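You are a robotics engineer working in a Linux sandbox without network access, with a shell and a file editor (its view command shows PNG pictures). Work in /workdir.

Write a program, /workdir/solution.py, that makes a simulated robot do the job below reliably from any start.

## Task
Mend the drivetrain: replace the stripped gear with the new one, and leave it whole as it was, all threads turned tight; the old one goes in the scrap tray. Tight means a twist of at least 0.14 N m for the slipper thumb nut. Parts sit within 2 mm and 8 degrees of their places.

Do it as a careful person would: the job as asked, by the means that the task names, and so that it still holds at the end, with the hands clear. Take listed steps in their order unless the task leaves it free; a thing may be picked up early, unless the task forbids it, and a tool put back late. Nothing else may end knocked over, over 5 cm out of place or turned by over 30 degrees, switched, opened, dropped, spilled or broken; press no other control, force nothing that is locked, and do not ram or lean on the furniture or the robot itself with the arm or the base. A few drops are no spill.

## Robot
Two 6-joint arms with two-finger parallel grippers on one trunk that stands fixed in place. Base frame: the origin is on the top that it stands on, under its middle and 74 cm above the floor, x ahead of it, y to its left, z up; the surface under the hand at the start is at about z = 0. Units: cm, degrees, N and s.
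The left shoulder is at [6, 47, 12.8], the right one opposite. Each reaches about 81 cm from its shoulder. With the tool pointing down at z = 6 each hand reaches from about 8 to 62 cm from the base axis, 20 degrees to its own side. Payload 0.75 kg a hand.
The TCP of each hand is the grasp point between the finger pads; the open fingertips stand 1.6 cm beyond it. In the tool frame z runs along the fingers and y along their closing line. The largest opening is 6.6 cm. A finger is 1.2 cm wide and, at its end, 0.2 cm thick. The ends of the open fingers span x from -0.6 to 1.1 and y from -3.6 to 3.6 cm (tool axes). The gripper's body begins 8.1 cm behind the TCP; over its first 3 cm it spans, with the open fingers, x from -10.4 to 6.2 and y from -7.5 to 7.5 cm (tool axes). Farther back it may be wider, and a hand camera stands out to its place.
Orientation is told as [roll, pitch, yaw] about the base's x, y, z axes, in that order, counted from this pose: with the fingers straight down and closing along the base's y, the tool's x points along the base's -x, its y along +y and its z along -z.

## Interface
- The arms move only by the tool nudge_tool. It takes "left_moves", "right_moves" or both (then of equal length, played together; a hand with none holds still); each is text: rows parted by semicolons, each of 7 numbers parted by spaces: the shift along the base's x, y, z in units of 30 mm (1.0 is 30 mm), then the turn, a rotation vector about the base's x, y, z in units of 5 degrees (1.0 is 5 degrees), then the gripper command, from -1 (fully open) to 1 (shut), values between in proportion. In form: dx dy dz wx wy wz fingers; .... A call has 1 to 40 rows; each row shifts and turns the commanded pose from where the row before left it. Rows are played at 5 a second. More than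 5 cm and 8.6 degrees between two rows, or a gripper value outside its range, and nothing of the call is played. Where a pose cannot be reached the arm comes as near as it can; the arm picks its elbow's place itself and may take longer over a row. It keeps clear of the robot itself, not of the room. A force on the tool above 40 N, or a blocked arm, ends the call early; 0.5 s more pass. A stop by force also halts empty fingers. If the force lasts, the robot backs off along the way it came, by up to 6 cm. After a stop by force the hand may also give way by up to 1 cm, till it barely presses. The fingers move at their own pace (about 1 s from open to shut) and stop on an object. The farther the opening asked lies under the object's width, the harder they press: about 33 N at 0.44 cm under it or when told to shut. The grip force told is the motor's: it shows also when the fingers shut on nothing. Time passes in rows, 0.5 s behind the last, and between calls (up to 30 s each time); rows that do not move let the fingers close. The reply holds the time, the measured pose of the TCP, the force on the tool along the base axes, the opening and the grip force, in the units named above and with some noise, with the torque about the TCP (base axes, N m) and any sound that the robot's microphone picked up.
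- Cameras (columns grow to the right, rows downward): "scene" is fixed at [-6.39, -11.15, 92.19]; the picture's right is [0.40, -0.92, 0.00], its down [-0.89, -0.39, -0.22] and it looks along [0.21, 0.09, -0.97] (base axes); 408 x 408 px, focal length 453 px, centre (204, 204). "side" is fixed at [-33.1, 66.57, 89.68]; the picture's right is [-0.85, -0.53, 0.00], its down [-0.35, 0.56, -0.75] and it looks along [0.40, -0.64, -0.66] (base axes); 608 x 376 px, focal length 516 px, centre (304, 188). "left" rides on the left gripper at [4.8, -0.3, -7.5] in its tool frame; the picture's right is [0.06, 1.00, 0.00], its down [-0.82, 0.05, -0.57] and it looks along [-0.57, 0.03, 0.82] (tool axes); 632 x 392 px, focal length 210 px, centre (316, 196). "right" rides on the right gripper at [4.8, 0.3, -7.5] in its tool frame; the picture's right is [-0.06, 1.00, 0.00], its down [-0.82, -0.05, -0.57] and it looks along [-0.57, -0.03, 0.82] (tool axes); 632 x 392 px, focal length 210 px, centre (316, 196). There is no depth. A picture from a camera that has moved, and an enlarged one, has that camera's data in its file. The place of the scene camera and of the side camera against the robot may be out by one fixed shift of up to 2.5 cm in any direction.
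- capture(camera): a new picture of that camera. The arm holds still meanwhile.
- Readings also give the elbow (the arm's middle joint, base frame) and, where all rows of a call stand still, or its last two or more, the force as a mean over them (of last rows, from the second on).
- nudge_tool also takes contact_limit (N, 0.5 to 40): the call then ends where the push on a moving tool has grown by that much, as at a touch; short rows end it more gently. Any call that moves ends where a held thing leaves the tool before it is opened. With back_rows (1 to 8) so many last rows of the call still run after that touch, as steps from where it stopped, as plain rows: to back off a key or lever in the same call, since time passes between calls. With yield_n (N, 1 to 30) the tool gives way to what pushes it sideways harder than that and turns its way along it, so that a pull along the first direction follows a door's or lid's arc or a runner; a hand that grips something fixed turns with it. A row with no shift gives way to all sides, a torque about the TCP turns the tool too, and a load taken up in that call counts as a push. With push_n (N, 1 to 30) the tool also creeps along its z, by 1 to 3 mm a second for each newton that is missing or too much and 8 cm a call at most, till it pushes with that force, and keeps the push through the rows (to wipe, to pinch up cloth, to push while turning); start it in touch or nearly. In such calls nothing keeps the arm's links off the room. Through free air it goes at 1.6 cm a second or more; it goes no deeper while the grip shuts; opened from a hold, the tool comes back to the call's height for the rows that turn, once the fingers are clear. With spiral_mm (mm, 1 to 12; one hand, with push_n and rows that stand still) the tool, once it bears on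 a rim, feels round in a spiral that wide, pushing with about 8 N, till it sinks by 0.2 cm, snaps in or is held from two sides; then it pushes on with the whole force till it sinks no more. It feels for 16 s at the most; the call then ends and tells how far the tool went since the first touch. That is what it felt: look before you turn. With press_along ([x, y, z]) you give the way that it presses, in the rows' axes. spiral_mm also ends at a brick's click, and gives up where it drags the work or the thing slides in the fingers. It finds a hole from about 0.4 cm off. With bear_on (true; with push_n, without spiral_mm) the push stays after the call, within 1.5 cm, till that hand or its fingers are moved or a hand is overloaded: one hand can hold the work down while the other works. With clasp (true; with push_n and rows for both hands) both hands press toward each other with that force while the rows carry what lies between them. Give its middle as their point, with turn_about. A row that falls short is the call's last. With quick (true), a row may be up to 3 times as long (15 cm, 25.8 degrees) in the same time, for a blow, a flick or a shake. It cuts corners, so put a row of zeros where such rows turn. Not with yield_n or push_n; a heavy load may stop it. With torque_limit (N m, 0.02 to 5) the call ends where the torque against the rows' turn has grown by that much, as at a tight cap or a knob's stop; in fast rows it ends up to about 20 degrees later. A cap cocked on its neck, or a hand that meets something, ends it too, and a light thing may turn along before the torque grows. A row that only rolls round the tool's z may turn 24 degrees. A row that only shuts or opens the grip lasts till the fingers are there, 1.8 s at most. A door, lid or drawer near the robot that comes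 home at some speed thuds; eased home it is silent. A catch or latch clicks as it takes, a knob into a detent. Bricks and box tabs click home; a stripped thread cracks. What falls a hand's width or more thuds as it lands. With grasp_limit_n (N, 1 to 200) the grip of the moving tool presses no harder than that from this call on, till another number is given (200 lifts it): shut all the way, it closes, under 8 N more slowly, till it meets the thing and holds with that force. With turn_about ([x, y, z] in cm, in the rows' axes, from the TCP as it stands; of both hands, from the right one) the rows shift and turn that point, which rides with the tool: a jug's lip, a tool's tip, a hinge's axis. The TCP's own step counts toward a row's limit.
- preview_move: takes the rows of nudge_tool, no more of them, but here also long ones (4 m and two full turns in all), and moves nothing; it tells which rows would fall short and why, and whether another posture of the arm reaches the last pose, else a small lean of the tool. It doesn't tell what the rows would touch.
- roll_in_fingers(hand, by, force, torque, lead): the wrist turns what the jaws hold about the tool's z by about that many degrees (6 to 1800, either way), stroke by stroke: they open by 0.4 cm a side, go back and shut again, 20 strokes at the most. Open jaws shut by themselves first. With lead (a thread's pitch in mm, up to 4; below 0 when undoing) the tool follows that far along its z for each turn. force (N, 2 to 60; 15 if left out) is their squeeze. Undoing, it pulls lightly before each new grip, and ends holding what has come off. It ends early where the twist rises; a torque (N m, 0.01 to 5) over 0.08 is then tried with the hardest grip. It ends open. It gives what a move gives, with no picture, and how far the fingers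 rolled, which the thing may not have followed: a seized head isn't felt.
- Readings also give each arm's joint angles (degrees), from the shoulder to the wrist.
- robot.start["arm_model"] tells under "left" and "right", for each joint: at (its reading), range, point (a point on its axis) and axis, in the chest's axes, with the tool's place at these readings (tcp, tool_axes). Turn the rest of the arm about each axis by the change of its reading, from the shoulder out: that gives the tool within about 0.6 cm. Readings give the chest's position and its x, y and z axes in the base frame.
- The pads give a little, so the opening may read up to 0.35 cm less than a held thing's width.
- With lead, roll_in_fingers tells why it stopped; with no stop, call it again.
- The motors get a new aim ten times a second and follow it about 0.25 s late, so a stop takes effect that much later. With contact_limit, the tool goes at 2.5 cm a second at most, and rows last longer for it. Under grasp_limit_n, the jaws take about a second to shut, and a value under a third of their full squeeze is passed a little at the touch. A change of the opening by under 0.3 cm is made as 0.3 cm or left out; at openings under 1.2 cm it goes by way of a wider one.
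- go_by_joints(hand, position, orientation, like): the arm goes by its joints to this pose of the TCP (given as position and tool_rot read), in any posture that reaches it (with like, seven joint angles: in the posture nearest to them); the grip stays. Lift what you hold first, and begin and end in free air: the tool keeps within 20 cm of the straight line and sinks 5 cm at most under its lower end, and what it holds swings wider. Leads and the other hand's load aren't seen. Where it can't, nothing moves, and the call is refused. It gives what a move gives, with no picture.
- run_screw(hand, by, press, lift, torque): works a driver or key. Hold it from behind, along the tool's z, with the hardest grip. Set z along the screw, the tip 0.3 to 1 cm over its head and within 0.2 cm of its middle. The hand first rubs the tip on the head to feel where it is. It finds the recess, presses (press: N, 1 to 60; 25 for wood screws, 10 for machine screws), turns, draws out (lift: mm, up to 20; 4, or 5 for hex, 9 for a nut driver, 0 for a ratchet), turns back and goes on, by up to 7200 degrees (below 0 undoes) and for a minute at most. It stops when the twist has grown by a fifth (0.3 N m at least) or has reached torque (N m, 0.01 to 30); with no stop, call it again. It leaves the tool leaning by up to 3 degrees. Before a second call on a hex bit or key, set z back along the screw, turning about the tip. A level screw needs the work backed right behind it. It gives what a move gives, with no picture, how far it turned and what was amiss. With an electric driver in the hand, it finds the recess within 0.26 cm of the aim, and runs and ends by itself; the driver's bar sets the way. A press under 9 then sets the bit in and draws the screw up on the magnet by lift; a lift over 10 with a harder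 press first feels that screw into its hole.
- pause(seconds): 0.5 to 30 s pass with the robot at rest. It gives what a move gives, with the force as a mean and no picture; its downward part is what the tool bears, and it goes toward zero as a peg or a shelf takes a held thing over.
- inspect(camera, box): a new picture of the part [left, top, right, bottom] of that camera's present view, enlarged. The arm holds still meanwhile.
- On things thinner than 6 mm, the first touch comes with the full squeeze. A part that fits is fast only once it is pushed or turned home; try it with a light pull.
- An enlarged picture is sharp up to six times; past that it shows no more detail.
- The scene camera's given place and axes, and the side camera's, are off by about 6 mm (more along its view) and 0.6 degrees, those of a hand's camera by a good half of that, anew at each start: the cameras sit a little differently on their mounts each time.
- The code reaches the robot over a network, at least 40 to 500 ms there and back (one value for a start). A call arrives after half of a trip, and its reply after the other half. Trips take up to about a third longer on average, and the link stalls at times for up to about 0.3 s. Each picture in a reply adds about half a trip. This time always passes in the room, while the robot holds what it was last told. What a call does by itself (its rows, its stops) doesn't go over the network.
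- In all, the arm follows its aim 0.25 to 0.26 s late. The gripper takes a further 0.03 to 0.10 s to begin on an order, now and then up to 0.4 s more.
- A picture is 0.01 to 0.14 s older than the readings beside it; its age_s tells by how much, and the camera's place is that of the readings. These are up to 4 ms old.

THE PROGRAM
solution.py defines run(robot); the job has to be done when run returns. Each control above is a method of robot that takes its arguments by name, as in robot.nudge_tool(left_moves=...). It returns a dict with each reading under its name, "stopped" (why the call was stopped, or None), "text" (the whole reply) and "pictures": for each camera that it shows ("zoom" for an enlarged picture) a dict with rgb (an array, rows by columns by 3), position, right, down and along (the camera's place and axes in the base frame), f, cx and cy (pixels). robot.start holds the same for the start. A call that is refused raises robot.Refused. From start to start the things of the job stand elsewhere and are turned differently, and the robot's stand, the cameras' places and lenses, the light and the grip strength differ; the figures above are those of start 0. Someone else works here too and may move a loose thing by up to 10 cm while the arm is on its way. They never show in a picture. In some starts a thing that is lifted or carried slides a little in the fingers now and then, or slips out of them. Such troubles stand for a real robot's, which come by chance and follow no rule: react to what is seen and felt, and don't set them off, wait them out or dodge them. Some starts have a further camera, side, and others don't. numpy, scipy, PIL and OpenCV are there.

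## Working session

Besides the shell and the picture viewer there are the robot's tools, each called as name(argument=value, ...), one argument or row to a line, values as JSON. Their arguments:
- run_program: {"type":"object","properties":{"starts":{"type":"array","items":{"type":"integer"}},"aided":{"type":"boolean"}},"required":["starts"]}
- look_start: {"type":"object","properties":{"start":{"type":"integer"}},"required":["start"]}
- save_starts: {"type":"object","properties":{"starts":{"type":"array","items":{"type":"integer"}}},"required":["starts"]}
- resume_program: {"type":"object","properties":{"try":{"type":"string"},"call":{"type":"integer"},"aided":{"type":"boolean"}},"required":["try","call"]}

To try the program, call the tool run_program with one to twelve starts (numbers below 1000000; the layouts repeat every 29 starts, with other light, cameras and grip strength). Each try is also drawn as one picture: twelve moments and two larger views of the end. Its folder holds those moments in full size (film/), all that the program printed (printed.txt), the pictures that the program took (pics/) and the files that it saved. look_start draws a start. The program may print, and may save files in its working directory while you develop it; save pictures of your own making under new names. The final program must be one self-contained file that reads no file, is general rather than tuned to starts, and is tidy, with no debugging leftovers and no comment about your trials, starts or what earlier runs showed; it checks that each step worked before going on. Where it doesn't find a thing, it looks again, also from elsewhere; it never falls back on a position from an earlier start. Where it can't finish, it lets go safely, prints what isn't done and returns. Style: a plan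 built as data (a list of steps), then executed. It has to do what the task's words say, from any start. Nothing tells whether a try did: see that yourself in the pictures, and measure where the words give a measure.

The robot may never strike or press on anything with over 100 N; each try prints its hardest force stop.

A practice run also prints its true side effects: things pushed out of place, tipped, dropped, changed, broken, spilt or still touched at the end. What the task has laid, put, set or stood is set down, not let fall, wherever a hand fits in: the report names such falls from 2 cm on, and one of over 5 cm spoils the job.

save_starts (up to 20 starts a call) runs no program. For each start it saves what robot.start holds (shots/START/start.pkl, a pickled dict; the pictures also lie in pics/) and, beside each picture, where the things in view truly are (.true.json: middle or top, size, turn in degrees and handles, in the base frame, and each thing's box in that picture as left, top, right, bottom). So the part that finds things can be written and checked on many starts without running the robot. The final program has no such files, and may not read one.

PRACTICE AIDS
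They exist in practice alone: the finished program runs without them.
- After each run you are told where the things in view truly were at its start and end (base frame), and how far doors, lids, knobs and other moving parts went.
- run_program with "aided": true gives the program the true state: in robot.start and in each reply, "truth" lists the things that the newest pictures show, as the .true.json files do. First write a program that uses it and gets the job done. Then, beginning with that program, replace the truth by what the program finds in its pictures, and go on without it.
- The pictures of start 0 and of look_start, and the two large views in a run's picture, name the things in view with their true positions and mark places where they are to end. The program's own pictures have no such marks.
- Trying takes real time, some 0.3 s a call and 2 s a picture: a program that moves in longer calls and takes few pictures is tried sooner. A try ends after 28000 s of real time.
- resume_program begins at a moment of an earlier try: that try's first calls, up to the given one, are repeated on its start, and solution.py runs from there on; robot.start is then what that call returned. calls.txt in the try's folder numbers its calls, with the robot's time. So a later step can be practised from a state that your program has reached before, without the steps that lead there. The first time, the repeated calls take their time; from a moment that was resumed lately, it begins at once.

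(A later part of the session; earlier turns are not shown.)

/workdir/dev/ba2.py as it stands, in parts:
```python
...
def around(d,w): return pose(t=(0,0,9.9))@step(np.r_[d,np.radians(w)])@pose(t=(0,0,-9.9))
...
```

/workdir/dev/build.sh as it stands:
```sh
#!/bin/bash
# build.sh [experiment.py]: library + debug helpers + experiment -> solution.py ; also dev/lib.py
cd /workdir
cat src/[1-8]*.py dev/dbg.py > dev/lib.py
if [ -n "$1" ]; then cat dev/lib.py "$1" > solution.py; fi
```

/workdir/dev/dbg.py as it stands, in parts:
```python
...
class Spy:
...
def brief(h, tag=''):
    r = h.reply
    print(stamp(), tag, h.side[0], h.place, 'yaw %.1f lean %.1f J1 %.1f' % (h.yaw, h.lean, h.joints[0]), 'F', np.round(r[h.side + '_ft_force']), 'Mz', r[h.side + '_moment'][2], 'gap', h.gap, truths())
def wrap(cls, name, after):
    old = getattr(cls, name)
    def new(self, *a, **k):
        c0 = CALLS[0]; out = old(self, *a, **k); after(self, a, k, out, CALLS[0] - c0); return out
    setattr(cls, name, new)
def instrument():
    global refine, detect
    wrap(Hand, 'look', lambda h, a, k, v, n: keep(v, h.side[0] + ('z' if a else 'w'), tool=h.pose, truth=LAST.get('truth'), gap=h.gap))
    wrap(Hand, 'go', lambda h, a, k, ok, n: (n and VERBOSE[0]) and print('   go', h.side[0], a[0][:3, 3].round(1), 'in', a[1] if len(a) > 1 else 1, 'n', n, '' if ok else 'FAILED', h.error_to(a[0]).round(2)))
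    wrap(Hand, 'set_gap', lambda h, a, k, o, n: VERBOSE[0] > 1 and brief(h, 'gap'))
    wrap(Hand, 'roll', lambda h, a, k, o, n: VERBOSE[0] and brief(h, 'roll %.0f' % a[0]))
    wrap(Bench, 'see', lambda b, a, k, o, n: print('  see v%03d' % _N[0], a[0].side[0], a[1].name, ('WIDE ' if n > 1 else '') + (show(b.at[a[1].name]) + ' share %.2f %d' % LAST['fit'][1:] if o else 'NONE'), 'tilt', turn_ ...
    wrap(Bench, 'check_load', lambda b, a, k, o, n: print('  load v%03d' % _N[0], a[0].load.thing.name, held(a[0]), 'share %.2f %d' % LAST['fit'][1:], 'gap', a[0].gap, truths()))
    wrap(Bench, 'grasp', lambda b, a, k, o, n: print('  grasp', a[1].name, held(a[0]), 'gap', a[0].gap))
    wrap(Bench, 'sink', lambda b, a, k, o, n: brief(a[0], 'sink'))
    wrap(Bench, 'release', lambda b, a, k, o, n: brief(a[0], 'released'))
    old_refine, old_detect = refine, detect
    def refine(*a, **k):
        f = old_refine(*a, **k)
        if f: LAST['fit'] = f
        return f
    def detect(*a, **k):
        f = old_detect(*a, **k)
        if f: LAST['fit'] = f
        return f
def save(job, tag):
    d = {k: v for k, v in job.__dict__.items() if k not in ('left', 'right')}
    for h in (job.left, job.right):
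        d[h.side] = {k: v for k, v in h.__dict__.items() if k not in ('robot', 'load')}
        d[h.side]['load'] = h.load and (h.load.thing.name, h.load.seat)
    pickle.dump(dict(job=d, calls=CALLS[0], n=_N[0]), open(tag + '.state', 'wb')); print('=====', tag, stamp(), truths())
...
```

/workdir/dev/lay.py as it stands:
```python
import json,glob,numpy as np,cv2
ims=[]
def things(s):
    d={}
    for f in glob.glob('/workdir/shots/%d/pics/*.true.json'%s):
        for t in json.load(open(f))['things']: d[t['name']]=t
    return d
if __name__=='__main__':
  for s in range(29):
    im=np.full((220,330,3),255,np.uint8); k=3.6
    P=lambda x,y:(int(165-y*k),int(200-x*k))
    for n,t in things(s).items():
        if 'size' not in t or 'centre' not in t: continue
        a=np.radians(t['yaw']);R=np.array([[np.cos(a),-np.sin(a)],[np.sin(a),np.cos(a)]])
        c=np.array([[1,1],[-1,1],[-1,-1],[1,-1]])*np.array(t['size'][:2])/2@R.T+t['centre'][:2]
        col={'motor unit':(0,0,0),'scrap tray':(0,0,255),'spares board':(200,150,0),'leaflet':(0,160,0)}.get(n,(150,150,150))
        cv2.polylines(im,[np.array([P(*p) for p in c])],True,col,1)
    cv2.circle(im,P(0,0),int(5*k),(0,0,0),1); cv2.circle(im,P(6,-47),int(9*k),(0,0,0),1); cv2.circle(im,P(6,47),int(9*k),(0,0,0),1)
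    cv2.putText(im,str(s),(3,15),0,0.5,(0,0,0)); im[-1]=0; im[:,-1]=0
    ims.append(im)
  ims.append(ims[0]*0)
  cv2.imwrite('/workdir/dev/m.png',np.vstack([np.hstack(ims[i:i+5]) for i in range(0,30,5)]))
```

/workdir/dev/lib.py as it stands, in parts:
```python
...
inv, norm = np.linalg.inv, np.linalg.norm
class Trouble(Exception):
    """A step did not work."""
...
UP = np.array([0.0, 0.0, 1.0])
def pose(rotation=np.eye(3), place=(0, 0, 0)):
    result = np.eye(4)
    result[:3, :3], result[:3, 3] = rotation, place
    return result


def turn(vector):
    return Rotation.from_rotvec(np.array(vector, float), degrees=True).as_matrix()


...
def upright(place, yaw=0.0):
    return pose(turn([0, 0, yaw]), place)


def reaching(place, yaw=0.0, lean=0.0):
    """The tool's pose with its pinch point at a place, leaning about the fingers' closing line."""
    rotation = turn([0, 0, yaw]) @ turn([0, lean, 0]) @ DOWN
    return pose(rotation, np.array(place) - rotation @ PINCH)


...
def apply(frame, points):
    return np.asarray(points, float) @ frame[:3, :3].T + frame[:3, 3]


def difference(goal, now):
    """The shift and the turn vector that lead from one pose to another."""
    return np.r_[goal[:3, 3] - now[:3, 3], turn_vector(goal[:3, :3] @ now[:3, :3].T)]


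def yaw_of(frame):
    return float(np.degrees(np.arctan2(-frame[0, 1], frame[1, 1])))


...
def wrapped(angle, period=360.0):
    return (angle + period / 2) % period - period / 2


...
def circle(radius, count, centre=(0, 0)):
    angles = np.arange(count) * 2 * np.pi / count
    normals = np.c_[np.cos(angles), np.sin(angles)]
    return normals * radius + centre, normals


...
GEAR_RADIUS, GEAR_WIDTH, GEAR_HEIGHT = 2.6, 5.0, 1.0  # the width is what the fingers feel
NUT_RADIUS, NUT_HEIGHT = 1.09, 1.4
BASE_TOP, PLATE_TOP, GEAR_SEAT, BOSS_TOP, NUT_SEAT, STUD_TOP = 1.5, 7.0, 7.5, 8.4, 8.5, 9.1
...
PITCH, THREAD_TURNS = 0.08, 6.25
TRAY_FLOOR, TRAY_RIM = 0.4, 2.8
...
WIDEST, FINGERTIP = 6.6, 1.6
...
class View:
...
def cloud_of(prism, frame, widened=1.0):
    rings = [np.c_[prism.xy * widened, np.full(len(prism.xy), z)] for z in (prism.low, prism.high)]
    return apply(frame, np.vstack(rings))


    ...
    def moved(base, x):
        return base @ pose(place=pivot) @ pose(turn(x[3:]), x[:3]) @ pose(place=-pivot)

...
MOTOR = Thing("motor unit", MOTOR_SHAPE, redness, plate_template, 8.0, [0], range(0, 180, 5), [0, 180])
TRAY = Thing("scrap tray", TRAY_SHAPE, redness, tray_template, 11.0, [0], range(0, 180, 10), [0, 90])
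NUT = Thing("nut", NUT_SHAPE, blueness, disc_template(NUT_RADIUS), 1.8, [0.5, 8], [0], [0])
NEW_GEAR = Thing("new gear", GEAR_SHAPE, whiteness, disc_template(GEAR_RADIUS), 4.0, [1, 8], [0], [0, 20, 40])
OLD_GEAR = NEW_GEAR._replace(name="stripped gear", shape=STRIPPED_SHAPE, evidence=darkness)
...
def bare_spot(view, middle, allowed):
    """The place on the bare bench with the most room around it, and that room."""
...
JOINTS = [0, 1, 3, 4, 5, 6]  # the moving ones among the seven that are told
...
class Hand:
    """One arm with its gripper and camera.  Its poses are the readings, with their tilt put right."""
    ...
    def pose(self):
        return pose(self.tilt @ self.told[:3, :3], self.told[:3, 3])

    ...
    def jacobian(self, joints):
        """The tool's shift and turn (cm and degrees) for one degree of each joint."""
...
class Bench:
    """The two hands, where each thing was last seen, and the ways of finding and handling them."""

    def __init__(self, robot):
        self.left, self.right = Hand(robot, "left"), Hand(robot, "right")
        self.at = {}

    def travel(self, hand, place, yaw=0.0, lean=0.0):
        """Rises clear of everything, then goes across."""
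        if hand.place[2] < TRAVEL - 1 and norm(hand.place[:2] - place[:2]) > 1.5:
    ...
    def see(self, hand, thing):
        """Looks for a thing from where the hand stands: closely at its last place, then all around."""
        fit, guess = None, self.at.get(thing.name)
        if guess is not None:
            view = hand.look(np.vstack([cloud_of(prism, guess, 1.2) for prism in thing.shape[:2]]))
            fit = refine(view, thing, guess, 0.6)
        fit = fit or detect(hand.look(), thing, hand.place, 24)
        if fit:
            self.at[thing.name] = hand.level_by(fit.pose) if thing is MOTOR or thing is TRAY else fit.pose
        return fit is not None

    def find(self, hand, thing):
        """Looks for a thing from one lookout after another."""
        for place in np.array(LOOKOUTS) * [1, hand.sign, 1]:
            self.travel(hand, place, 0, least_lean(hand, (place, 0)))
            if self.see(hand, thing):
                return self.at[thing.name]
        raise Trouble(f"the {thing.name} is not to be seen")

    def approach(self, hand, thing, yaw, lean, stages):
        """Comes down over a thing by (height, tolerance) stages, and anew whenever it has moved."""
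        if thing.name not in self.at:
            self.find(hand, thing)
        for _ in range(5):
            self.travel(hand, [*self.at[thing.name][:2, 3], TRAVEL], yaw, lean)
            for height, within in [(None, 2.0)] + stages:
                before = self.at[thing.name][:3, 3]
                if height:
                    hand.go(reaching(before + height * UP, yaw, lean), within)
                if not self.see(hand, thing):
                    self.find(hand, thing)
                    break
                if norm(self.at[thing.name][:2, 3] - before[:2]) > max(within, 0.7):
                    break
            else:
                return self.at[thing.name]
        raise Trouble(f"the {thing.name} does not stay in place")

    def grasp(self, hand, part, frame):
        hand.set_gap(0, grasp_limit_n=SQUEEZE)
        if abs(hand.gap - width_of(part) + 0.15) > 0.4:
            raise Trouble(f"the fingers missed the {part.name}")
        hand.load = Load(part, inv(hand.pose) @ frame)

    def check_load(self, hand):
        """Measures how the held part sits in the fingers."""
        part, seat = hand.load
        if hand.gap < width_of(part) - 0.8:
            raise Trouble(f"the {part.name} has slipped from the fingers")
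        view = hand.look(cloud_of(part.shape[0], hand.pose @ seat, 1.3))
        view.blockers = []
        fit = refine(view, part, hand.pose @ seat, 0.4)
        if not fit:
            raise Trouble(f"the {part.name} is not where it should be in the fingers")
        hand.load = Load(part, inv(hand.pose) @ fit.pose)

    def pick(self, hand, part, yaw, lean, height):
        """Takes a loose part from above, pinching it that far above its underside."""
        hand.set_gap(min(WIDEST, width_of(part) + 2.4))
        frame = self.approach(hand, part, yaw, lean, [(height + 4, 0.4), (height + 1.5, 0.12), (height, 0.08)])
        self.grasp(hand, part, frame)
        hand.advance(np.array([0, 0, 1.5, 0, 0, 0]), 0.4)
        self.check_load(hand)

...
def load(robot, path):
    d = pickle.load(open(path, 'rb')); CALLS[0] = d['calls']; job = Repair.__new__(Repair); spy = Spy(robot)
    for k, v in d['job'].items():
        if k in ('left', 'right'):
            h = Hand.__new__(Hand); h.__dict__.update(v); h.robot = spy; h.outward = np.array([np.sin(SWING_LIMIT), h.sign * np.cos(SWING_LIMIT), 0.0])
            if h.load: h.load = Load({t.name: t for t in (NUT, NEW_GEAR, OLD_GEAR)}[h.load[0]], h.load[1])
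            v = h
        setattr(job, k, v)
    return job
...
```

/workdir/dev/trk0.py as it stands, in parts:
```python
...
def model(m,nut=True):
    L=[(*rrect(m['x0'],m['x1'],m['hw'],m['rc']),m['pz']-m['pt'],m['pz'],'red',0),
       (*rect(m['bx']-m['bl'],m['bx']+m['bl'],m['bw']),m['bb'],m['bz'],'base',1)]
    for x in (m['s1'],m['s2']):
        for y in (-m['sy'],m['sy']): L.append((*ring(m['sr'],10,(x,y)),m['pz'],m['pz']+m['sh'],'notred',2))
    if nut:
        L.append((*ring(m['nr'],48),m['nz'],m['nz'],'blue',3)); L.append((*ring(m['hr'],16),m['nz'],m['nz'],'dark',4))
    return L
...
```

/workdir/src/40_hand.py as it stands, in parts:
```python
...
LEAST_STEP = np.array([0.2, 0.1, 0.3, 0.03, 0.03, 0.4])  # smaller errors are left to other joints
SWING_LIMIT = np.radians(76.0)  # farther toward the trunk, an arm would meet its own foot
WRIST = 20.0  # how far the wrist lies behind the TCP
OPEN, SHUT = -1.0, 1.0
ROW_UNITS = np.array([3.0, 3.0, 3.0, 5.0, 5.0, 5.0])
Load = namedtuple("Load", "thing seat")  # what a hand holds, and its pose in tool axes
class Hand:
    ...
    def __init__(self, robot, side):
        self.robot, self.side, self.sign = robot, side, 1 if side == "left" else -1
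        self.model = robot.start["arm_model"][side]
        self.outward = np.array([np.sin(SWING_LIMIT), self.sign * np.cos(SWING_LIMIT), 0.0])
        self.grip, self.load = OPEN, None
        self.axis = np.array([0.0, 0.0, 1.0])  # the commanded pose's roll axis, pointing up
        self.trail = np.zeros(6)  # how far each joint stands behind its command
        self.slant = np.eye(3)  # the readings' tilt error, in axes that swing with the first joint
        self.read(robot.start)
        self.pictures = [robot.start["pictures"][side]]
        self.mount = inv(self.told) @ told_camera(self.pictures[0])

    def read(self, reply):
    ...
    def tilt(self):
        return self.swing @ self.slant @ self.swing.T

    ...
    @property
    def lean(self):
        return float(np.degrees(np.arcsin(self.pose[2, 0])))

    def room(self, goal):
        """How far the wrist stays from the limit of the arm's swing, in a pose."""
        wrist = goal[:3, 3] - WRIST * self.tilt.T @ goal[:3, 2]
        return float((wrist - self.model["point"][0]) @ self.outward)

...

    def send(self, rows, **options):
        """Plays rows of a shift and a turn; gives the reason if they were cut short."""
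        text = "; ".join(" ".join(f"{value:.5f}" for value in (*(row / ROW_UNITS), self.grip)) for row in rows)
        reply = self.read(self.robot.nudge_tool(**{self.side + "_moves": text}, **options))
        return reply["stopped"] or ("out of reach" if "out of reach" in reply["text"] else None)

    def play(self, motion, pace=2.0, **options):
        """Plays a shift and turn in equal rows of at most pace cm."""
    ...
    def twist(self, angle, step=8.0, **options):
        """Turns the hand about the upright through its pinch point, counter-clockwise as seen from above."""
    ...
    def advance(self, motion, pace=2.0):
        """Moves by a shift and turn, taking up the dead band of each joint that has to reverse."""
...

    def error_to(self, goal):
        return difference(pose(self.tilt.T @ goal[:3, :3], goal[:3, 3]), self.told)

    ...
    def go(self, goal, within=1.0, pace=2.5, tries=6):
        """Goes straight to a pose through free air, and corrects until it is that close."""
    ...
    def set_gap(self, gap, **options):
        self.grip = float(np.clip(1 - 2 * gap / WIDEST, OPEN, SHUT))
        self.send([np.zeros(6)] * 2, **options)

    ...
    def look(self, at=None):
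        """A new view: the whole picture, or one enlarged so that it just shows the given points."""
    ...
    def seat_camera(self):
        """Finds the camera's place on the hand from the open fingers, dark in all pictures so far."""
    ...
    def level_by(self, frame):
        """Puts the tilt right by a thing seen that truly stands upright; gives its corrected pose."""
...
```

```bash
cd /workdir && cat > dev/ik.py <<'E'
import sys,pickle; sys.path.insert(0,'dev')
from lib import *
from lay import things
class R: pass
def fk(h,joints):
    frame=pose(place=h.reply["chest position"])
    for index,angle in zip(JOINTS,joints):
        axis,point=np.array(h.model["axis"][index]),np.array(h.model["point"][index])
        rotation=turn(axis*(angle-h.model["at"][index])); frame=frame@pose(rotation,point-rotation@point)
    return frame@pose(np.array(h.model['tool_axes']).T,h.model['tcp'])
def ik(h,goal):
    j=h.joints.copy()
    for k in range(20):
        e=difference(goal,fk(h,j))
        if norm(e)<0.05: break
        s=np.linalg.lstsq(h.jacobian(j),e,rcond=1e-3)[0]; j+=s*min(1,25/abs(s).max())
    return j
if __name__=='__main__':
  for s in (0,15,16,9,8,2):
    r=R(); r.start=pickle.load(open('shots/%d/start.pkl'%s,'rb')); h=Hand(r,'right')
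    p=things(s)['slipper thumb nut']['centre']
    print(s,p,difference(fk(h,h.joints),h.told))
    for lean in (20,30):
      for yaw in range(-120,81,20): print('  ',lean,yaw,ik(h,reaching([p[0],p[1],9.6],yaw,lean)).round(0))
E
dev/build.sh; python3 dev/ik.py | head -72
```

```text
0 [19.3, -0.7, 9.2] [ 0.009 -0.04   0.019 -0.005  0.008 -0.036]
   20 -120 [ 76.  15.  97.  -7.  50. 200.]
   20 -100 [ 73.  14.  97.   3.  49. 171.]
   20 -80 [ 70.  16.  95.  13.  52. 143.]
   20 -60 [ 67.  19.  91.  18.  60. 119.]
   20 -40 [66. 23. 84. 21. 69. 99.]
   20 -20 [65. 27. 77. 20. 78. 81.]
   20 0 [66. 32. 68. 18. 88. 64.]
   20 20 [68. 37. 60. 15. 97. 48.]
   20 40 [ 70.  42.  52.  10. 104.  31.]
   20 60 [ 72.  44.  47.   4. 108.  13.]
   20 80 [ 75.  45.  46.  -2. 109.  -6.]
   30 -120 [ 78.  10. 106. -15.  36. 208.]
   30 -100 [ 72.  10. 107.   7.  34. 167.]
   30 -80 [ 67.  12. 104.  25.  41. 132.]
   30 -60 [ 63.  16.  98.  32.  53. 107.]
   30 -40 [62. 22. 88. 32. 67. 89.]
   30 -20 [61. 29. 77. 30. 80. 75.]
   30 0 [63. 36. 64. 26. 94. 61.]
   30 20 [ 65.  44.  51.  22. 106.  47.]
   30 40 [ 68.  52.  36.  15. 118.  32.]
   30 60 [ 71.  59.  22.   7. 129.  14.]
   30 80 [ 75.  62.  17.  -3. 131.  -6.]
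15 [11.6, -2.8, 9.2] [-0.012 -0.03   0.    -0.016  0.024 -0.074]
   20 -120 [ 87.   9. 105. -12.  49. 214.]
   20 -100 [ 83.   8. 106.  -2.  46. 184.]
   20 -80 [ 80.   8. 106.   9.  47. 154.]
   20 -60 [ 76.  11. 102.  17.  53. 128.]
   20 -40 [ 74.  14.  97.  21.  62. 105.]
   20 -20 [73. 19. 91. 21. 71. 86.]
   20 0 [74. 23. 84. 20. 80. 69.]
   20 20 [75. 28. 76. 16. 88. 53.]
   20 40 [77. 31. 70. 12. 95. 36.]
   20 60 [80. 34. 66.  7. 99. 20.]
   20 80 [ 82.  35.  64.   1. 101.   2.]
   30 -120 [ 90.   5. 113. -24.  37. 226.]
   30 -100 [ 84.   3. 116.  -4.  31. 186.]
   30 -80 [ 78.   4. 114.  20.  35. 144.]
   30 -60 [ 73.   8. 109.  31.  45. 114.]
   30 -40 [ 70.  13. 102.  34.  58.  94.]
   30 -20 [69. 19. 93. 32. 71. 78.]
   30 0 [70. 26. 82. 28. 84. 64.]
   30 20 [72. 32. 71. 23. 95. 50.]
   30 40 [ 75.  38.  61.  17. 105.  36.]
   30 60 [ 78.  42.  54.  10. 112.  20.]
   30 80 [ 82.  44.  50.   1. 116.   2.]
16 [22.7, 0.0, 9.2] [ 0.004 -0.038  0.051  0.033  0.027 -0.132]
   20 -120 [ 72.  17.  93.  -5.  50. 195.]
   20 -100 [ 69.  17.  93.   5.  50. 166.]
   20 -80 [ 66.  19.  90.  14.  55. 139.]
   20 -60 [ 64.  22.  85.  19.  63. 116.]
   20 -40 [62. 27. 78. 21. 72. 96.]
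   20 -20 [62. 32. 69. 20. 82. 79.]
   20 0 [63. 37. 60. 18. 92. 62.]
   20 20 [ 65.  43.  50.  14. 102.  46.]
   20 40 [ 67.  48.  41.   9. 109.  28.]
   20 60 [ 69.  51.  34.   3. 114.  10.]
   20 80 [ 72.  51.  34.  -3. 114.  -9.]
   30 -120 [ 73.  13. 103. -11.  36. 201.]
   30 -100 [ 68.  13. 103.  10.  35. 161.]
   30 -80 [ 63.  15.  99.  26.  44. 128.]
   30 -60 [ 60.  20.  92.  31.  57. 105.]
   30 -40 [58. 26. 81. 32. 70. 88.]
   30 -20 [58. 34. 69. 30. 85. 74.]
   30 0 [60. 42. 54. 26. 99. 60.]
   30 20 [ 62.  51.  37.  22. 113.  47.]
   30 40 [ 65.  65.  11.  16. 131.  33.]
   30 60 [ 69.  55.  30.   5. 124.  10.]
   30 80 [ 72.  65.  12.  -5. 133. -11.]
9 [20.4, -6.7, 9.2] [ 0.008  0.007 -0.041  0.004  0.029  0.043]
   20 -120 [ 72.   5. 110.  -6.  45. 196.]
   20 -100 [ 68.   5. 110.   6.  45. 165.]
```

```bash
cd /workdir && python3 - <<'E'
import re
p='src/40_hand.py'; s=open(p).read()
s=s.replace('''SWING_LIMIT = np.radians(76.0)  # farther toward the trunk, an arm would meet its own foot
WRIST = 20.0  # how far the wrist lies behind the TCP
''','''EASY_RANGE = np.array([(-74, 74), (-60, 60), (55, 150), (-90, 90), (30, 105), (-165, 165)])  # well clear of all stops
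''')
s=s.replace('''        self.outward = np.array([np.sin(SWING_LIMIT), self.sign * np.cos(SWING_LIMIT), 0.0])
''','')
a=s.index('    def room(self, goal):'); b=s.index('    def send(self')
s=s[:a]+'''    def forward(self, joints):
        """The tool's pose at these joint angles, and its shift and turn for one degree of each."""
        frame, axes = pose(place=self.reply["chest position"]), []
        for index, angle in zip(JOINTS, joints):
            axis, point = np.array(self.model["axis"][index]), np.array(self.model["point"][index])
            axes.append((frame[:3, :3] @ axis, apply(frame, point)))
            rotation = turn(axis * (angle - self.model["at"][index]))
            frame = frame @ pose(rotation, point - rotation @ point)
        tool = frame @ pose(np.transpose(self.model["tool_axes"]), self.model["tcp"])
        axes, points = np.swapaxes(axes, 0, 1)
        return tool, np.c_[np.radians(np.cross(axes, tool[:3, 3] - points)), axes].T

    def jacobian(self, joints):
        return self.forward(joints)[1]

    def room(self, goal):
        """How many degrees the joints stay within their easy range, in a pose."""
        goal, joints = pose(self.tilt.T @ goal[:3, :3], goal[:3, 3]), np.array([65.0, 20, 90, 0, 75, 65])
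        for _ in range(15):
            tool, jacobian = self.forward(joints)
            step = np.linalg.lstsq(jacobian, difference(goal, tool), rcond=1e-3)[0]
            joints += step * min(1.0, 30 / max(abs(step).max(), 1e-9))
            if abs(step).max() < 0.5:
                return float(np.minimum(joints - EASY_RANGE[:, 0], EASY_RANGE[:, 1] - joints).min())
        return -90.0

'''+s[b:]
open(p,'w').write(s)
p='dev/dbg.py'; s=open(p).read()
s=s.replace("; h.outward = np.array([np.sin(SWING_LIMIT), h.sign * np.cos(SWING_LIMIT), 0.0])","")
open(p,'w').write(s)
E
dev/build.sh; cat > dev/ik.py <<'E'
import sys,pickle,time; sys.path.insert(0,'dev')
from lib import *
from lay import things
class R: pass
for s in range(29):
    r=R(); r.start=pickle.load(open('shots/%d/start.pkl'%s,'rb')); h=Hand(r,'right'); l=Hand(r,'left')
    T=things(s); p=T['slipper thumb nut']['centre']; t0=time.time(); o=''
    for lean in (12,20,24,28,32,36):
        ys=[y for y in range(-110,61,5) if h.room(reaching([p[0],p[1],9.6],y,lean))>0]
        o+=' %d:%s'%(lean,'%4d..%3d'%(ys[0],ys[-1]) if ys else '    -    ')
    o+=' | L'
    for lean in (20,28,36):
        ys=[y for y in range(-60,111,5) if l.room(reaching([p[0],p[1],8.1],y,lean))>0]
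        o+=' %d:%s'%(lean,'%4d..%3d'%(ys[0],ys[-1]) if ys else '    -    ')
    print('%2d'%s,o,'myaw %.0f'%T['motor unit']['yaw'])
print(time.time()-t0)
E
python3 dev/ik.py
```

```text
 0  12: -90.. 60 20: -95.. 30 24: -95.. 20 28: -95.. 15 32: -95.. 10 36: -85..  5 | L 20: -20.. 95 28:  -5.. 95 36:   0.. 80 myaw -69
 1  12: -90.. 60 20: -95.. 25 24: -95.. 20 28: -95.. 10 32: -95.. 10 36: -85..  5 | L 20: -25.. 95 28: -10.. 95 36:  -5.. 80 myaw -109
 2  12: -90.. -5 20: -95..-10 24: -95..-10 28: -95..-10 32: -95..-15 36: -90..-15 | L 20: -60.. 95 28: -30..100 36: -15.. 80 myaw -101
 3  12: -75.. 40 20: -85.. 45 24: -90.. 30 28: -90.. 20 32: -90.. 15 36: -80.. 10 | L 20: -25.. 80 28: -15.. 90 36:  -5.. 80 myaw -79
 4  12: -80.. 45 20: -90.. 55 24: -90.. 60 28: -95.. 45 32: -90.. 30 36: -80.. 25 | L 20:  10.. 65 28:  10.. 75 36:  10.. 80 myaw -103
 5  12: -65.. 30 20: -80.. 50 24: -85.. 50 28: -85.. 45 32: -85.. 35 36: -80.. 25 | L 20:   5.. 55 28:   5.. 70 36:  10.. 75 myaw -83
 6  12: -90.. 60 20: -95.. 60 24: -95.. 50 28: -95.. 30 32: -90.. 25 36: -85.. 15 | L 20:   5.. 85 28:   5.. 90 36:  10.. 85 myaw -66
 7  12: -90.. 60 20: -90.. 60 24: -95.. 60 28: -95.. 45 32: -90.. 35 36: -80.. 25 | L 20:  15.. 65 28:  15.. 80 36:  15.. 85 myaw -91
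 8  12:    -     20: -65.. 20 24: -70.. 15 28: -75.. 10 32: -80..  5 36: -80..  5 | L 20: -40.. 75 28: -35.. 80 36: -20.. 75 myaw -59
 9  12: -95.. 60 20: -95.. 60 24:-100.. 60 28:-100.. 40 32: -95.. 25 36: -85.. 20 | L 20:  35.. 90 28:  30.. 95 36:  25.. 90 myaw -119
10  12: -75.. 40 20: -85.. 55 24: -90.. 55 28: -90.. 40 32: -90.. 30 36: -80.. 20 | L 20:   0.. 65 28:   5.. 75 36:  10.. 80 myaw -114
11  12: -60.. 30 20: -80.. 45 24: -85.. 45 28: -85.. 30 32: -90.. 25 36: -80.. 20 | L 20: -15.. 65 28:  -5.. 80 36:   0.. 80 myaw -105
12  12: -95.. 60 20: -95.. 60 24:-100.. 55 28:-100.. 35 32: -95.. 25 36: -85.. 15 | L 20:  25.. 90 28:  20.. 95 36:  20.. 90 myaw -69
13  12: -90.. 60 20: -95.. 20 24: -95.. 10 28: -95..  5 32:-100..  5 36: -85..  0 | L 20: -20.. 95 28: -10.. 95 36:   0.. 85 myaw -83
14  12: -95.. 60 20: -95.. 15 24: -95.. 10 28:-100..  5 32:-100..  0 36: -90..  0 | L 20: -15.. 95 28:  -5..100 36:   0.. 85 myaw -77
15  12:    -     20: -35..  0 24: -50.. 20 28: -60.. 30 32: -65.. 35 36: -70.. 25 | L 20:    -     28: -10.. 45 36:  -5.. 60 myaw -87
16  12: -95.. 30 20: -95..  5 24:-100..  0 28:-100..  0 32:-100.. -5 36: -90.. -5 | L 20: -10.. 95 28:   0..100 36:   5.. 85 myaw -87
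17  12: -75.. 20 20: -85..  5 24: -90..  0 28: -90..  0 32: -95.. -5 36: -85.. -5 | L 20: -60.. 95 28: -30.. 95 36: -15.. 80 myaw -89
18  12: -90.. 60 20: -95.. 20 24: -95.. 15 28: -95.. 10 32: -95..  5 36: -85..  0 | L 20: -30.. 95 28: -15.. 95 36:  -5.. 80 myaw -117
19  12: -90..  5 20: -95.. -5 24: -95.. -5 28: -95..-10 32: -95..-10 36: -90..-10 | L 20: -60.. 95 28: -30..100 36: -15.. 80 myaw -77
20  12: -75.. 45 20: -85.. 35 24: -90.. 25 28: -90.. 15 32: -95.. 15 36: -80.. 10 | L 20: -30.. 85 28: -15.. 90 36: -10.. 80 myaw -102
21  12:    -     20: -55.. 20 24: -65.. 30 28: -70.. 25 32: -75.. 20 36: -75.. 15 | L 20: -20.. 55 28: -30.. 70 36: -20.. 75 myaw -69
22  12: -90.. 60 20: -95.. 40 24: -95.. 25 28: -95.. 20 32: -95.. 15 36: -85.. 10 | L 20: -10.. 95 28:  -5.. 95 36:   0.. 85 myaw -134
23  12: -90.. 50 20: -95.. 15 24: -95.. 10 28: -95..  5 32:-100..  0 36: -90..  0 | L 20: -20.. 95 28: -10.. 95 36:   0.. 85 myaw -126
24  12: -90.. 15 20: -95..  0 24: -95..  0 28: -95.. -5 32: -95.. -5 36: -90..-10 | L 20: -50.. 95 28: -20..100 36: -10.. 80 myaw -127
25  12: -95.. 60 20: -95.. 60 24: -95.. 60 28:-100.. 35 32: -95.. 25 36: -85.. 15 | L 20:  20.. 90 28:  20.. 95 36:  20.. 85 myaw -154
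26  12: -95.. 60 20: -95.. 60 24: -95.. 55 28:-100.. 35 32: -95.. 25 36: -85.. 15 | L 20:  20.. 90 28:  20.. 95 36:  20.. 85 myaw -62
27  12: -90.. 60 20: -95.. 60 24: -95.. 55 28: -95.. 35 32: -90.. 25 36: -80.. 20 | L 20:  10.. 80 28:  10.. 85 36:  10.. 85 myaw -76
28  12: -90.. 60 20: -95.. 60 24: -95.. 55 28: -95.. 35 32: -90.. 25 36: -85.. 15 | L 20:  10.. 85 28:  15.. 90 36:  15.. 85 myaw -59
0.2734959125518799
```

```bash
cd /workdir && python3 - <<'E'
p='src/40_hand.py'; s=open(p).read()
s=s.replace('''EASY_RANGE = np.array([(-74, 74), (-60, 60), (55, 150), (-90, 90), (30, 105), (-165, 165)])  # well clear of all stops
''','''EASY_RANGE = np.array([(-74, 74), (-60, 60), (55, 150), (-90, 90), (30, 105), (-165, 165)])  # clear of all stops
LEEWAY = np.array([2, 10, 15, 20, 10, 8])  # how far each joint may still go beyond its easy range
''')
s=s.replace('''        """How many degrees the joints stay within their easy range, in a pose."""''','''        """How far the joints keep within their easy range in a pose: 0 at its edge, -1 with no leeway left."""''')
s=s.replace('''                return float(np.minimum(joints - EASY_RANGE[:, 0], EASY_RANGE[:, 1] - joints).min())
        return -90.0''','''                return float((np.minimum(joints - EASY_RANGE[:, 0], EASY_RANGE[:, 1] - joints) / LEEWAY).min())
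        return -9.0''')
s=s.replace('''    def lean(self):
        return float(np.degrees(np.arcsin(self.pose[2, 0])))
''','''    def lean(self):
        """The lean at which the load is upright; with no load, the present one."""
        return float(np.degrees(np.arcsin(self.load.seat[0, 2] if self.load else self.pose[2, 0])))
''')
s=s.replace('''    def error_to(self, goal):''','''    def rise(self, height, pace=0.5):
        return self.advance(np.r_[height * UP, 0, 0, 0], pace)

    def sink(self, depth, step=0.12):
        """Goes down by small steps till the hand bears on something, and eases off; gives how far it went."""
        start, lag = self.place[2], 0.0
        for count in range(int(np.ceil(depth / step))):
            before = self.place[2]
            self.rise(-step)
            lag = max(0.0, lag + (step - (before - self.place[2])) * bool(count) - 0.3 * step)
            if lag > step:
                self.play(np.r_[lag * UP, 0, 0, 0])
                break
        return start - self.place[2]

    def error_to(self, goal):''')
open(p,'w').write(s)
E
cat > src/50_handling.py <<'E'
# ----------------------------------------------------------------------------------------- handling

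TRAVEL = 13.5  # the height at which a held part clears everything on the bench
LOOKOUTS = [(21, 4, 21), (19, 22, 20), (27, 12, 21), (27, 30, 20), (14, 14, 22), (21, -8, 22)]  # y to the hand's side
REST = (24, 32, 21)
LEANS = range(20, 38, 4)  # a leaning hand reaches nearer to the trunk and looks straighter down
EASY_YAW = 20  # toward the hand's own side
SQUEEZE = 20  # N


def width_of(part):
    return 2 * NUT_RADIUS if part is NUT else GEAR_WIDTH


def gap_for(part):
    return min(WIDEST, width_of(part) + 1.8)


def easiest(hand, choices):
    """Of several lists of (place, yaw, lean), the first among those that the arm reaches best."""
    return max(choices, key=lambda grips: min(0.5, *(hand.room(reaching(*grip)) for grip in grips)))


class Bench:
    """The two hands, where each thing was last seen, and the ways of finding and handling them."""

    def __init__(self, robot):
        self.left, self.right = Hand(robot, "left"), Hand(robot, "right")
        self.at = {}

    def travel(self, hand, place, yaw=None, lean=None):
        """Rises clear of everything, then goes across; a load is kept upright."""
        yaw = EASY_YAW * hand.sign if yaw is None else yaw
        if lean is None:
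            lean = hand.lean if hand.load else easiest(hand, [[(place, yaw, lean)] for lean in LEANS])[0][2]
        if hand.place[2] < TRAVEL - 1 and norm(hand.place[:2] - place[:2]) > 1.5:
            hand.rise(TRAVEL - hand.place[2], 2.0)
        hand.go(reaching(place, yaw, lean), 1.0)

    def retire(self, hand):
        self.travel(hand, np.array(REST) * [1, hand.sign, 1], 0, 0)

    def see(self, hand, thing):
        """Looks for a thing from where the hand stands: closely at its last place, then all around."""
        fit, guess = None, self.at.get(thing.name)
        if guess is not None:
            view = hand.look(np.vstack([cloud_of(prism, guess, 1.2) for prism in thing.shape[:2]]))
            fit = refine(view, thing, guess, 0.6)
        fit = fit or detect(hand.look(), thing, hand.place, 24)
        if fit:
            self.at[thing.name] = hand.level_by(fit.pose) if thing is MOTOR or thing is TRAY else fit.pose
        return fit is not None

    def find(self, hand, thing):
        """Looks for a thing from one lookout after another."""
        for place in np.array(LOOKOUTS) * [1, hand.sign, 1]:
            self.travel(hand, place, 0)
            if self.see(hand, thing):
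                return self.at[thing.name]
        raise Trouble(f"the {thing.name} is not to be seen")

    def approach(self, hand, thing, grip_at, stages):
        """Comes down over a thing by (height, tolerance) stages, and anew whenever it has moved.

        grip_at gives the hand's yaw and lean for the thing's pose.
        """
        if thing.name not in self.at:
            self.find(hand, thing)
        for _ in range(5):
            grip = grip_at(self.at[thing.name])
            self.travel(hand, [*self.at[thing.name][:2, 3], TRAVEL], *grip)
            for height, within in [(None, 2.0)] + stages:
                before = self.at[thing.name][:3, 3]
                if height:
                    hand.go(reaching(before + height * UP, *grip), within)
                if not self.see(hand, thing):
                    self.find(hand, thing)
                    break
                if norm(self.at[thing.name][:2, 3] - before[:2]) > max(within, 0.7):
                    break
            else:
                return self.at[thing.name]
        raise Trouble(f"the {thing.name} does not stay in place")

    def grasp(self, hand, part, frame):
        hand.set_gap(0, grasp_limit_n=SQUEEZE)
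        if abs(hand.gap - width_of(part) + 0.15) > 0.4:
            raise Trouble(f"the fingers missed the {part.name}")
        hand.load = Load(part, inv(hand.pose) @ frame)

    def check_load(self, hand):
        """Measures how the held part sits in the fingers."""
        part, seat = hand.load
        if hand.gap < width_of(part) - 0.8:
            raise Trouble(f"the {part.name} has slipped from the fingers")
        view = hand.look(cloud_of(part.shape[0], hand.pose @ seat, 1.3))
        view.blockers = []
        fit = refine(view, part, hand.pose @ seat, 0.4)
        if not fit:
            raise Trouble(f"the {part.name} is not where it should be in the fingers")
        hand.load = Load(part, inv(hand.pose) @ fit.pose)

    def pick(self, hand, part, grip_at, height):
        """Takes a loose part from above, pinching it that far above its underside."""
        hand.set_gap(gap_for(part))
        frame = self.approach(hand, part, grip_at, [(height + 4, 0.4), (height + 1.5, 0.12), (height, 0.08)])
        self.grasp(hand, part, frame)
        hand.rise(1.5)
        self.check_load(hand)

    def let_go(self, hand):
        part, seat = hand.load
        self.at[part.name], hand.load = hand.pose @ seat, None
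        hand.set_gap(gap_for(part))

    def set_down(self, hand, place):
        """Stands the held part on a surface, and rises clear."""
        self.check_load(hand)
        seat = hand.load.seat
        hand.go(upright(place + 1.0 * UP, yaw_of(hand.pose @ seat)) @ inv(seat), 0.5)
        hand.sink(3.0)
        self.let_go(hand)
        hand.rise(3.0, 0.75)


E
cat > src/60_job.py <<'E'
# ------------------------------------------------------------------------------------------ the job

NUT_PINCH, GEAR_PINCH = 1.1, 0.6  # how far above their undersides the parts are pinched
LONGEST_STROKE = 120
LIGHT_GRIP = 4  # N: it lifts the nut, but slides off before it would lift the motor unit

Stroke = namedtuple("Stroke", "lean first last")  # the hand's lean on the nut, and its least and greatest yaw


def best_stroke(hand, motor):
    """The longest turn that the hand can make on the nut."""
    strokes, place = [], apply(motor, (NUT_SEAT + NUT_PINCH) * UP)
    for lean in LEANS:
        rooms = {yaw: hand.room(reaching(place, yaw, lean)) for yaw in range(-90, 41, 5)}
        yaws = [yaw for yaw, room in rooms.items() if room > 0] or [yaw for yaw, room in rooms.items() if room > -0.8]
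        if yaws:
            strokes.append(Stroke(lean, max(yaws[0], yaws[-1] - LONGEST_STROKE), yaws[-1]))
    if not strokes:
        raise Trouble("the nut is out of reach")
    return max(strokes, key=lambda stroke: stroke.last - stroke.first + 0.5 * stroke.lean)


def gear_yaws(hand, motor):
    """The yaws at which both fingers on the fitted gear stay clear of the pinion, the clearest first."""
    yaws = [wrapped(yaw_of(motor) + half + off) for off in (0, -12, 12, -24, 24, -36, 36) for half in (0, 180)]
    return [yaw for yaw in yaws if abs(yaw - 30 * hand.sign) < 90]


class Repair(Bench):
    """The steps of the job.  Each checks its own outcome and raises Trouble if it fell short."""

    def __init__(self, robot):
        super().__init__(robot)
        self.stroke = None
        self.undone = 0.0  # turns of the nut from its seat

    @property
    def motor(self):
        return self.at[MOTOR.name]

    def seat_cameras(self):
        for hand in (self.left, self.right):
            self.travel(hand, (18, 22 * hand.sign, 23), -45 * hand.sign, 0)
            hand.pictures.append(hand.robot.capture(camera=hand.side)["pictures"][hand.side])
            self.retire(hand)
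            if not hand.seat_camera():
                raise Trouble(f"the {hand.side} camera does not show its fingertips")

    def nut_grip(self, motor, end):
        self.stroke = best_stroke(self.right, motor)
        return getattr(self.stroke, end), self.stroke.lean

    def grip_fitted_nut(self, end):
        """Grips the nut on the stud, with the hand at one end of its stroke."""
        hand, before = self.right, self.at.get(MOTOR.name)
        near = before is not None and norm(hand.place[:2] - before[:2, 3]) < 1.5
        if near:
            hand.twist(getattr(self.stroke, end) - hand.yaw)
        if not (near and self.see(hand, MOTOR) and norm(self.motor[:2, 3] - hand.place[:2]) < 1.0):
            self.approach(hand, MOTOR, lambda motor: self.nut_grip(motor, end), [(11.4, 0.15)])
        nut = self.motor @ pose(place=(NUT_SEAT + PITCH * np.clip(self.undone, 0, THREAD_TURNS)) * UP)
        hand.go(reaching(apply(nut, NUT_PINCH * UP), getattr(self.stroke, end), self.stroke.lean), 0.15)
        self.grasp(hand, NUT, nut)

    def turn_nut(self, end, **options):
        """Turns the gripped nut to one end of the stroke; gives the reason if it was cut short."""
        start = self.right.yaw
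        stopped = self.right.twist(getattr(self.stroke, end) - start, **options)
        self.undone += (self.right.yaw - start) / 360
        return stopped

    def nut_comes_away(self):
        """Lifts the hand with a light grip: a free nut comes along, one on its thread stays behind."""
        hand = self.right
        hand.set_gap(0, grasp_limit_n=LIGHT_GRIP)
        hand.rise(1.7, 0.35)
        hand.set_gap(0, grasp_limit_n=SQUEEZE)
        return hand.gap > NUT_RADIUS

    def unscrew_nut(self):
        hand = self.right
        hand.set_gap(gap_for(NUT))
        while self.undone < 2 * THREAD_TURNS:
            self.grip_fitted_nut("first")
            self.turn_nut("last")
            if self.undone > THREAD_TURNS - 1 and self.nut_comes_away():
                return self.check_load(hand)
            self.let_go(hand)
        raise Trouble("the nut does not come off")

    def set_nut_aside(self):
        hand, shaft = self.right, self.motor[:2, 3]

        def allowed(places):
            return (norm(places[..., :2] - shaft, axis=-1) > 15) & (places[..., 0] < 31) & (abs(places[..., 1] + 22) < 13)

        self.travel(hand, (25, -25, 16))
        self.see(hand, TRAY)
        spot, room = bare_spot(hand.look(), hand.place[:2], allowed)
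        if room < 2.5:
            raise Trouble("there is no room for the nut")
        self.travel(hand, [*spot[:2], 7])
        self.set_down(hand, spot)

    def take_old_gear(self):
        hand, height = self.right, GEAR_SEAT + GEAR_PINCH
        tray = self.at[TRAY.name] if TRAY.name in self.at else self.find(hand, TRAY)

        def grip_at(motor):
            return easiest(hand, [[(apply(motor, height * UP), yaw, lean), (apply(tray, UP), -EASY_YAW, lean)]
                                  for yaw in gear_yaws(hand, motor) for lean in LEANS])[0][1:]

        hand.set_gap(WIDEST)
        self.approach(hand, MOTOR, grip_at, [(height + 2.5, 0.2), (height, 0.15)])
        self.grasp(hand, OLD_GEAR, self.motor @ pose(place=GEAR_SEAT * UP))
        hand.rise(2.4, 0.25)
        self.check_load(hand)

    def scrap_old_gear(self):
        hand = self.right
        tray = self.approach(hand, TRAY, lambda tray: (-EASY_YAW, hand.lean), [(8, 0.6)])
        self.set_down(hand, apply(tray, TRAY_FLOOR * UP))
        self.retire(hand)

    def take_new_gear(self):
        hand = self.left
        motor = self.find(hand, MOTOR)

        def grip_at(gear):
            offset = wrapped(yaw_of(gear) - yaw_of(motor), 60)
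            return easiest(hand, [[(apply(gear, UP), yaw + offset + sixth, lean), (apply(motor, NUT_SEAT * UP), yaw, lean)]
                                  for yaw in gear_yaws(hand, motor) for lean in LEANS for sixth in (0, -60, 60)])[0][1:]

        self.find(hand, NEW_GEAR)
        self.pick(hand, NEW_GEAR, grip_at, GEAR_PINCH)

    def over_shaft(self, hand, height, offset=(0, 0)):
        """The hand's pose with the held part on the shaft's axis at that height, a bore square to the hub."""
        part, seat = hand.load
        yaw = yaw_of(hand.pose @ seat)
        yaw += 0 if part is NUT else wrapped(yaw_of(self.motor) - yaw, 60)
        return upright(apply(self.motor, (*offset, height)), yaw) @ inv(seat)

    def centre_on_shaft(self, hand, height, within, offset=(0, 0)):
        """Steers the held part onto the shaft's axis till a new look finds it that close."""
        for _ in range(5):
            hand.go(self.over_shaft(hand, height, offset), 0.7 * within, 0.5, 10)
            self.check_load(hand)
            if not self.see(hand, MOTOR):
                raise Trouble("the motor unit is out of sight")
            miss = apply(inv(self.motor), (hand.pose @ hand.load.seat)[:3, 3]) - (*offset, height)
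            if norm(miss[:2]) < within and abs(miss[2]) < 0.25:
                break
        return height + miss[2]

    def fit_new_gear(self):
        hand = self.left
        bore = yaw_of(hand.pose @ hand.load.seat) - hand.yaw

        def grip_at(motor):
            yaws = [wrapped(yaw_of(motor) - bore + sixth) for sixth in range(0, 360, 60)]
            clear = sorted((yaw for yaw in yaws if abs(wrapped(yaw - yaw_of(motor), 180)) < 45), key=abs)
            return easiest(hand, [[(apply(motor, NUT_SEAT * UP), yaw, hand.lean)] for yaw in clear])[0][1:]

        self.approach(hand, MOTOR, grip_at, [])
        self.check_load(hand)
        self.centre_on_shaft(hand, STUD_TOP + 0.6, 0.15)
        for offset in OFFSETS:
            height = self.centre_on_shaft(hand, BOSS_TOP + 0.35, 0.05, offset)
            if height - hand.sink(height - GEAR_SEAT + 0.6) < GEAR_SEAT + 0.4:
                self.let_go(hand)
                hand.rise(3.0, 0.75)
                return
        raise Trouble("the new gear does not go onto the hub")


OFFSETS = [(0, 0), (0, 0)] + [tuple(0.12 * normal) for normal in circle(1, 6)[1]]

E
python3 - <<'E'
p='/workdir/dev/dbg.py'; s=open(p).read()
s=s.replace("""    wrap(Bench, 'sink', lambda b, a, k, o, n: brief(a[0], 'sink'))
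    wrap(Bench, 'release', lambda b, a, k, o, n: brief(a[0], 'released'))
""","""    wrap(Hand, 'sink', lambda h, a, k, o, n: brief(h, 'sank %.2f in %d' % (o, n)))
    wrap(Hand, 'rise', lambda h, a, k, o, n: (VERBOSE[0] > 1 or VERBOSE[0] and a[0] > 0) and brief(h, 'rise %.2f' % a[0]))
    wrap(Hand, 'twist', lambda h, a, k, o, n: VERBOSE[0] and brief(h, 'twist %.0f' % a[0]))
""")
s+='''
def steps(job, names):
    for name in names:
        try: getattr(job, name)()
        except Trouble as e:
            print('TROUBLE', name, e); save(job, 'trouble'); break
        save(job, name)
    print('.' * 1500)
'''
open(p,'w').write(s)
E
cat > dev/e.py <<'E'
def run(robot):
    instrument(); VERBOSE[0] = 1
    job = Repair(Spy(robot))
    steps(job, ['seat_cameras', 'unscrew_nut'])if 0 else None
    job.seat_cameras(); job.unscrew_nut(); save(job, 'unscrew_nut'); VERBOSE[0] = 2
    steps(job, ['set_nut_aside', 'take_old_gear', 'scrap_old_gear', 'take_new_gear', 'fit_new_gear'])
E
dev/build.sh dev/e.py; python3 -c "import solution"
```

```text
(no output)
```

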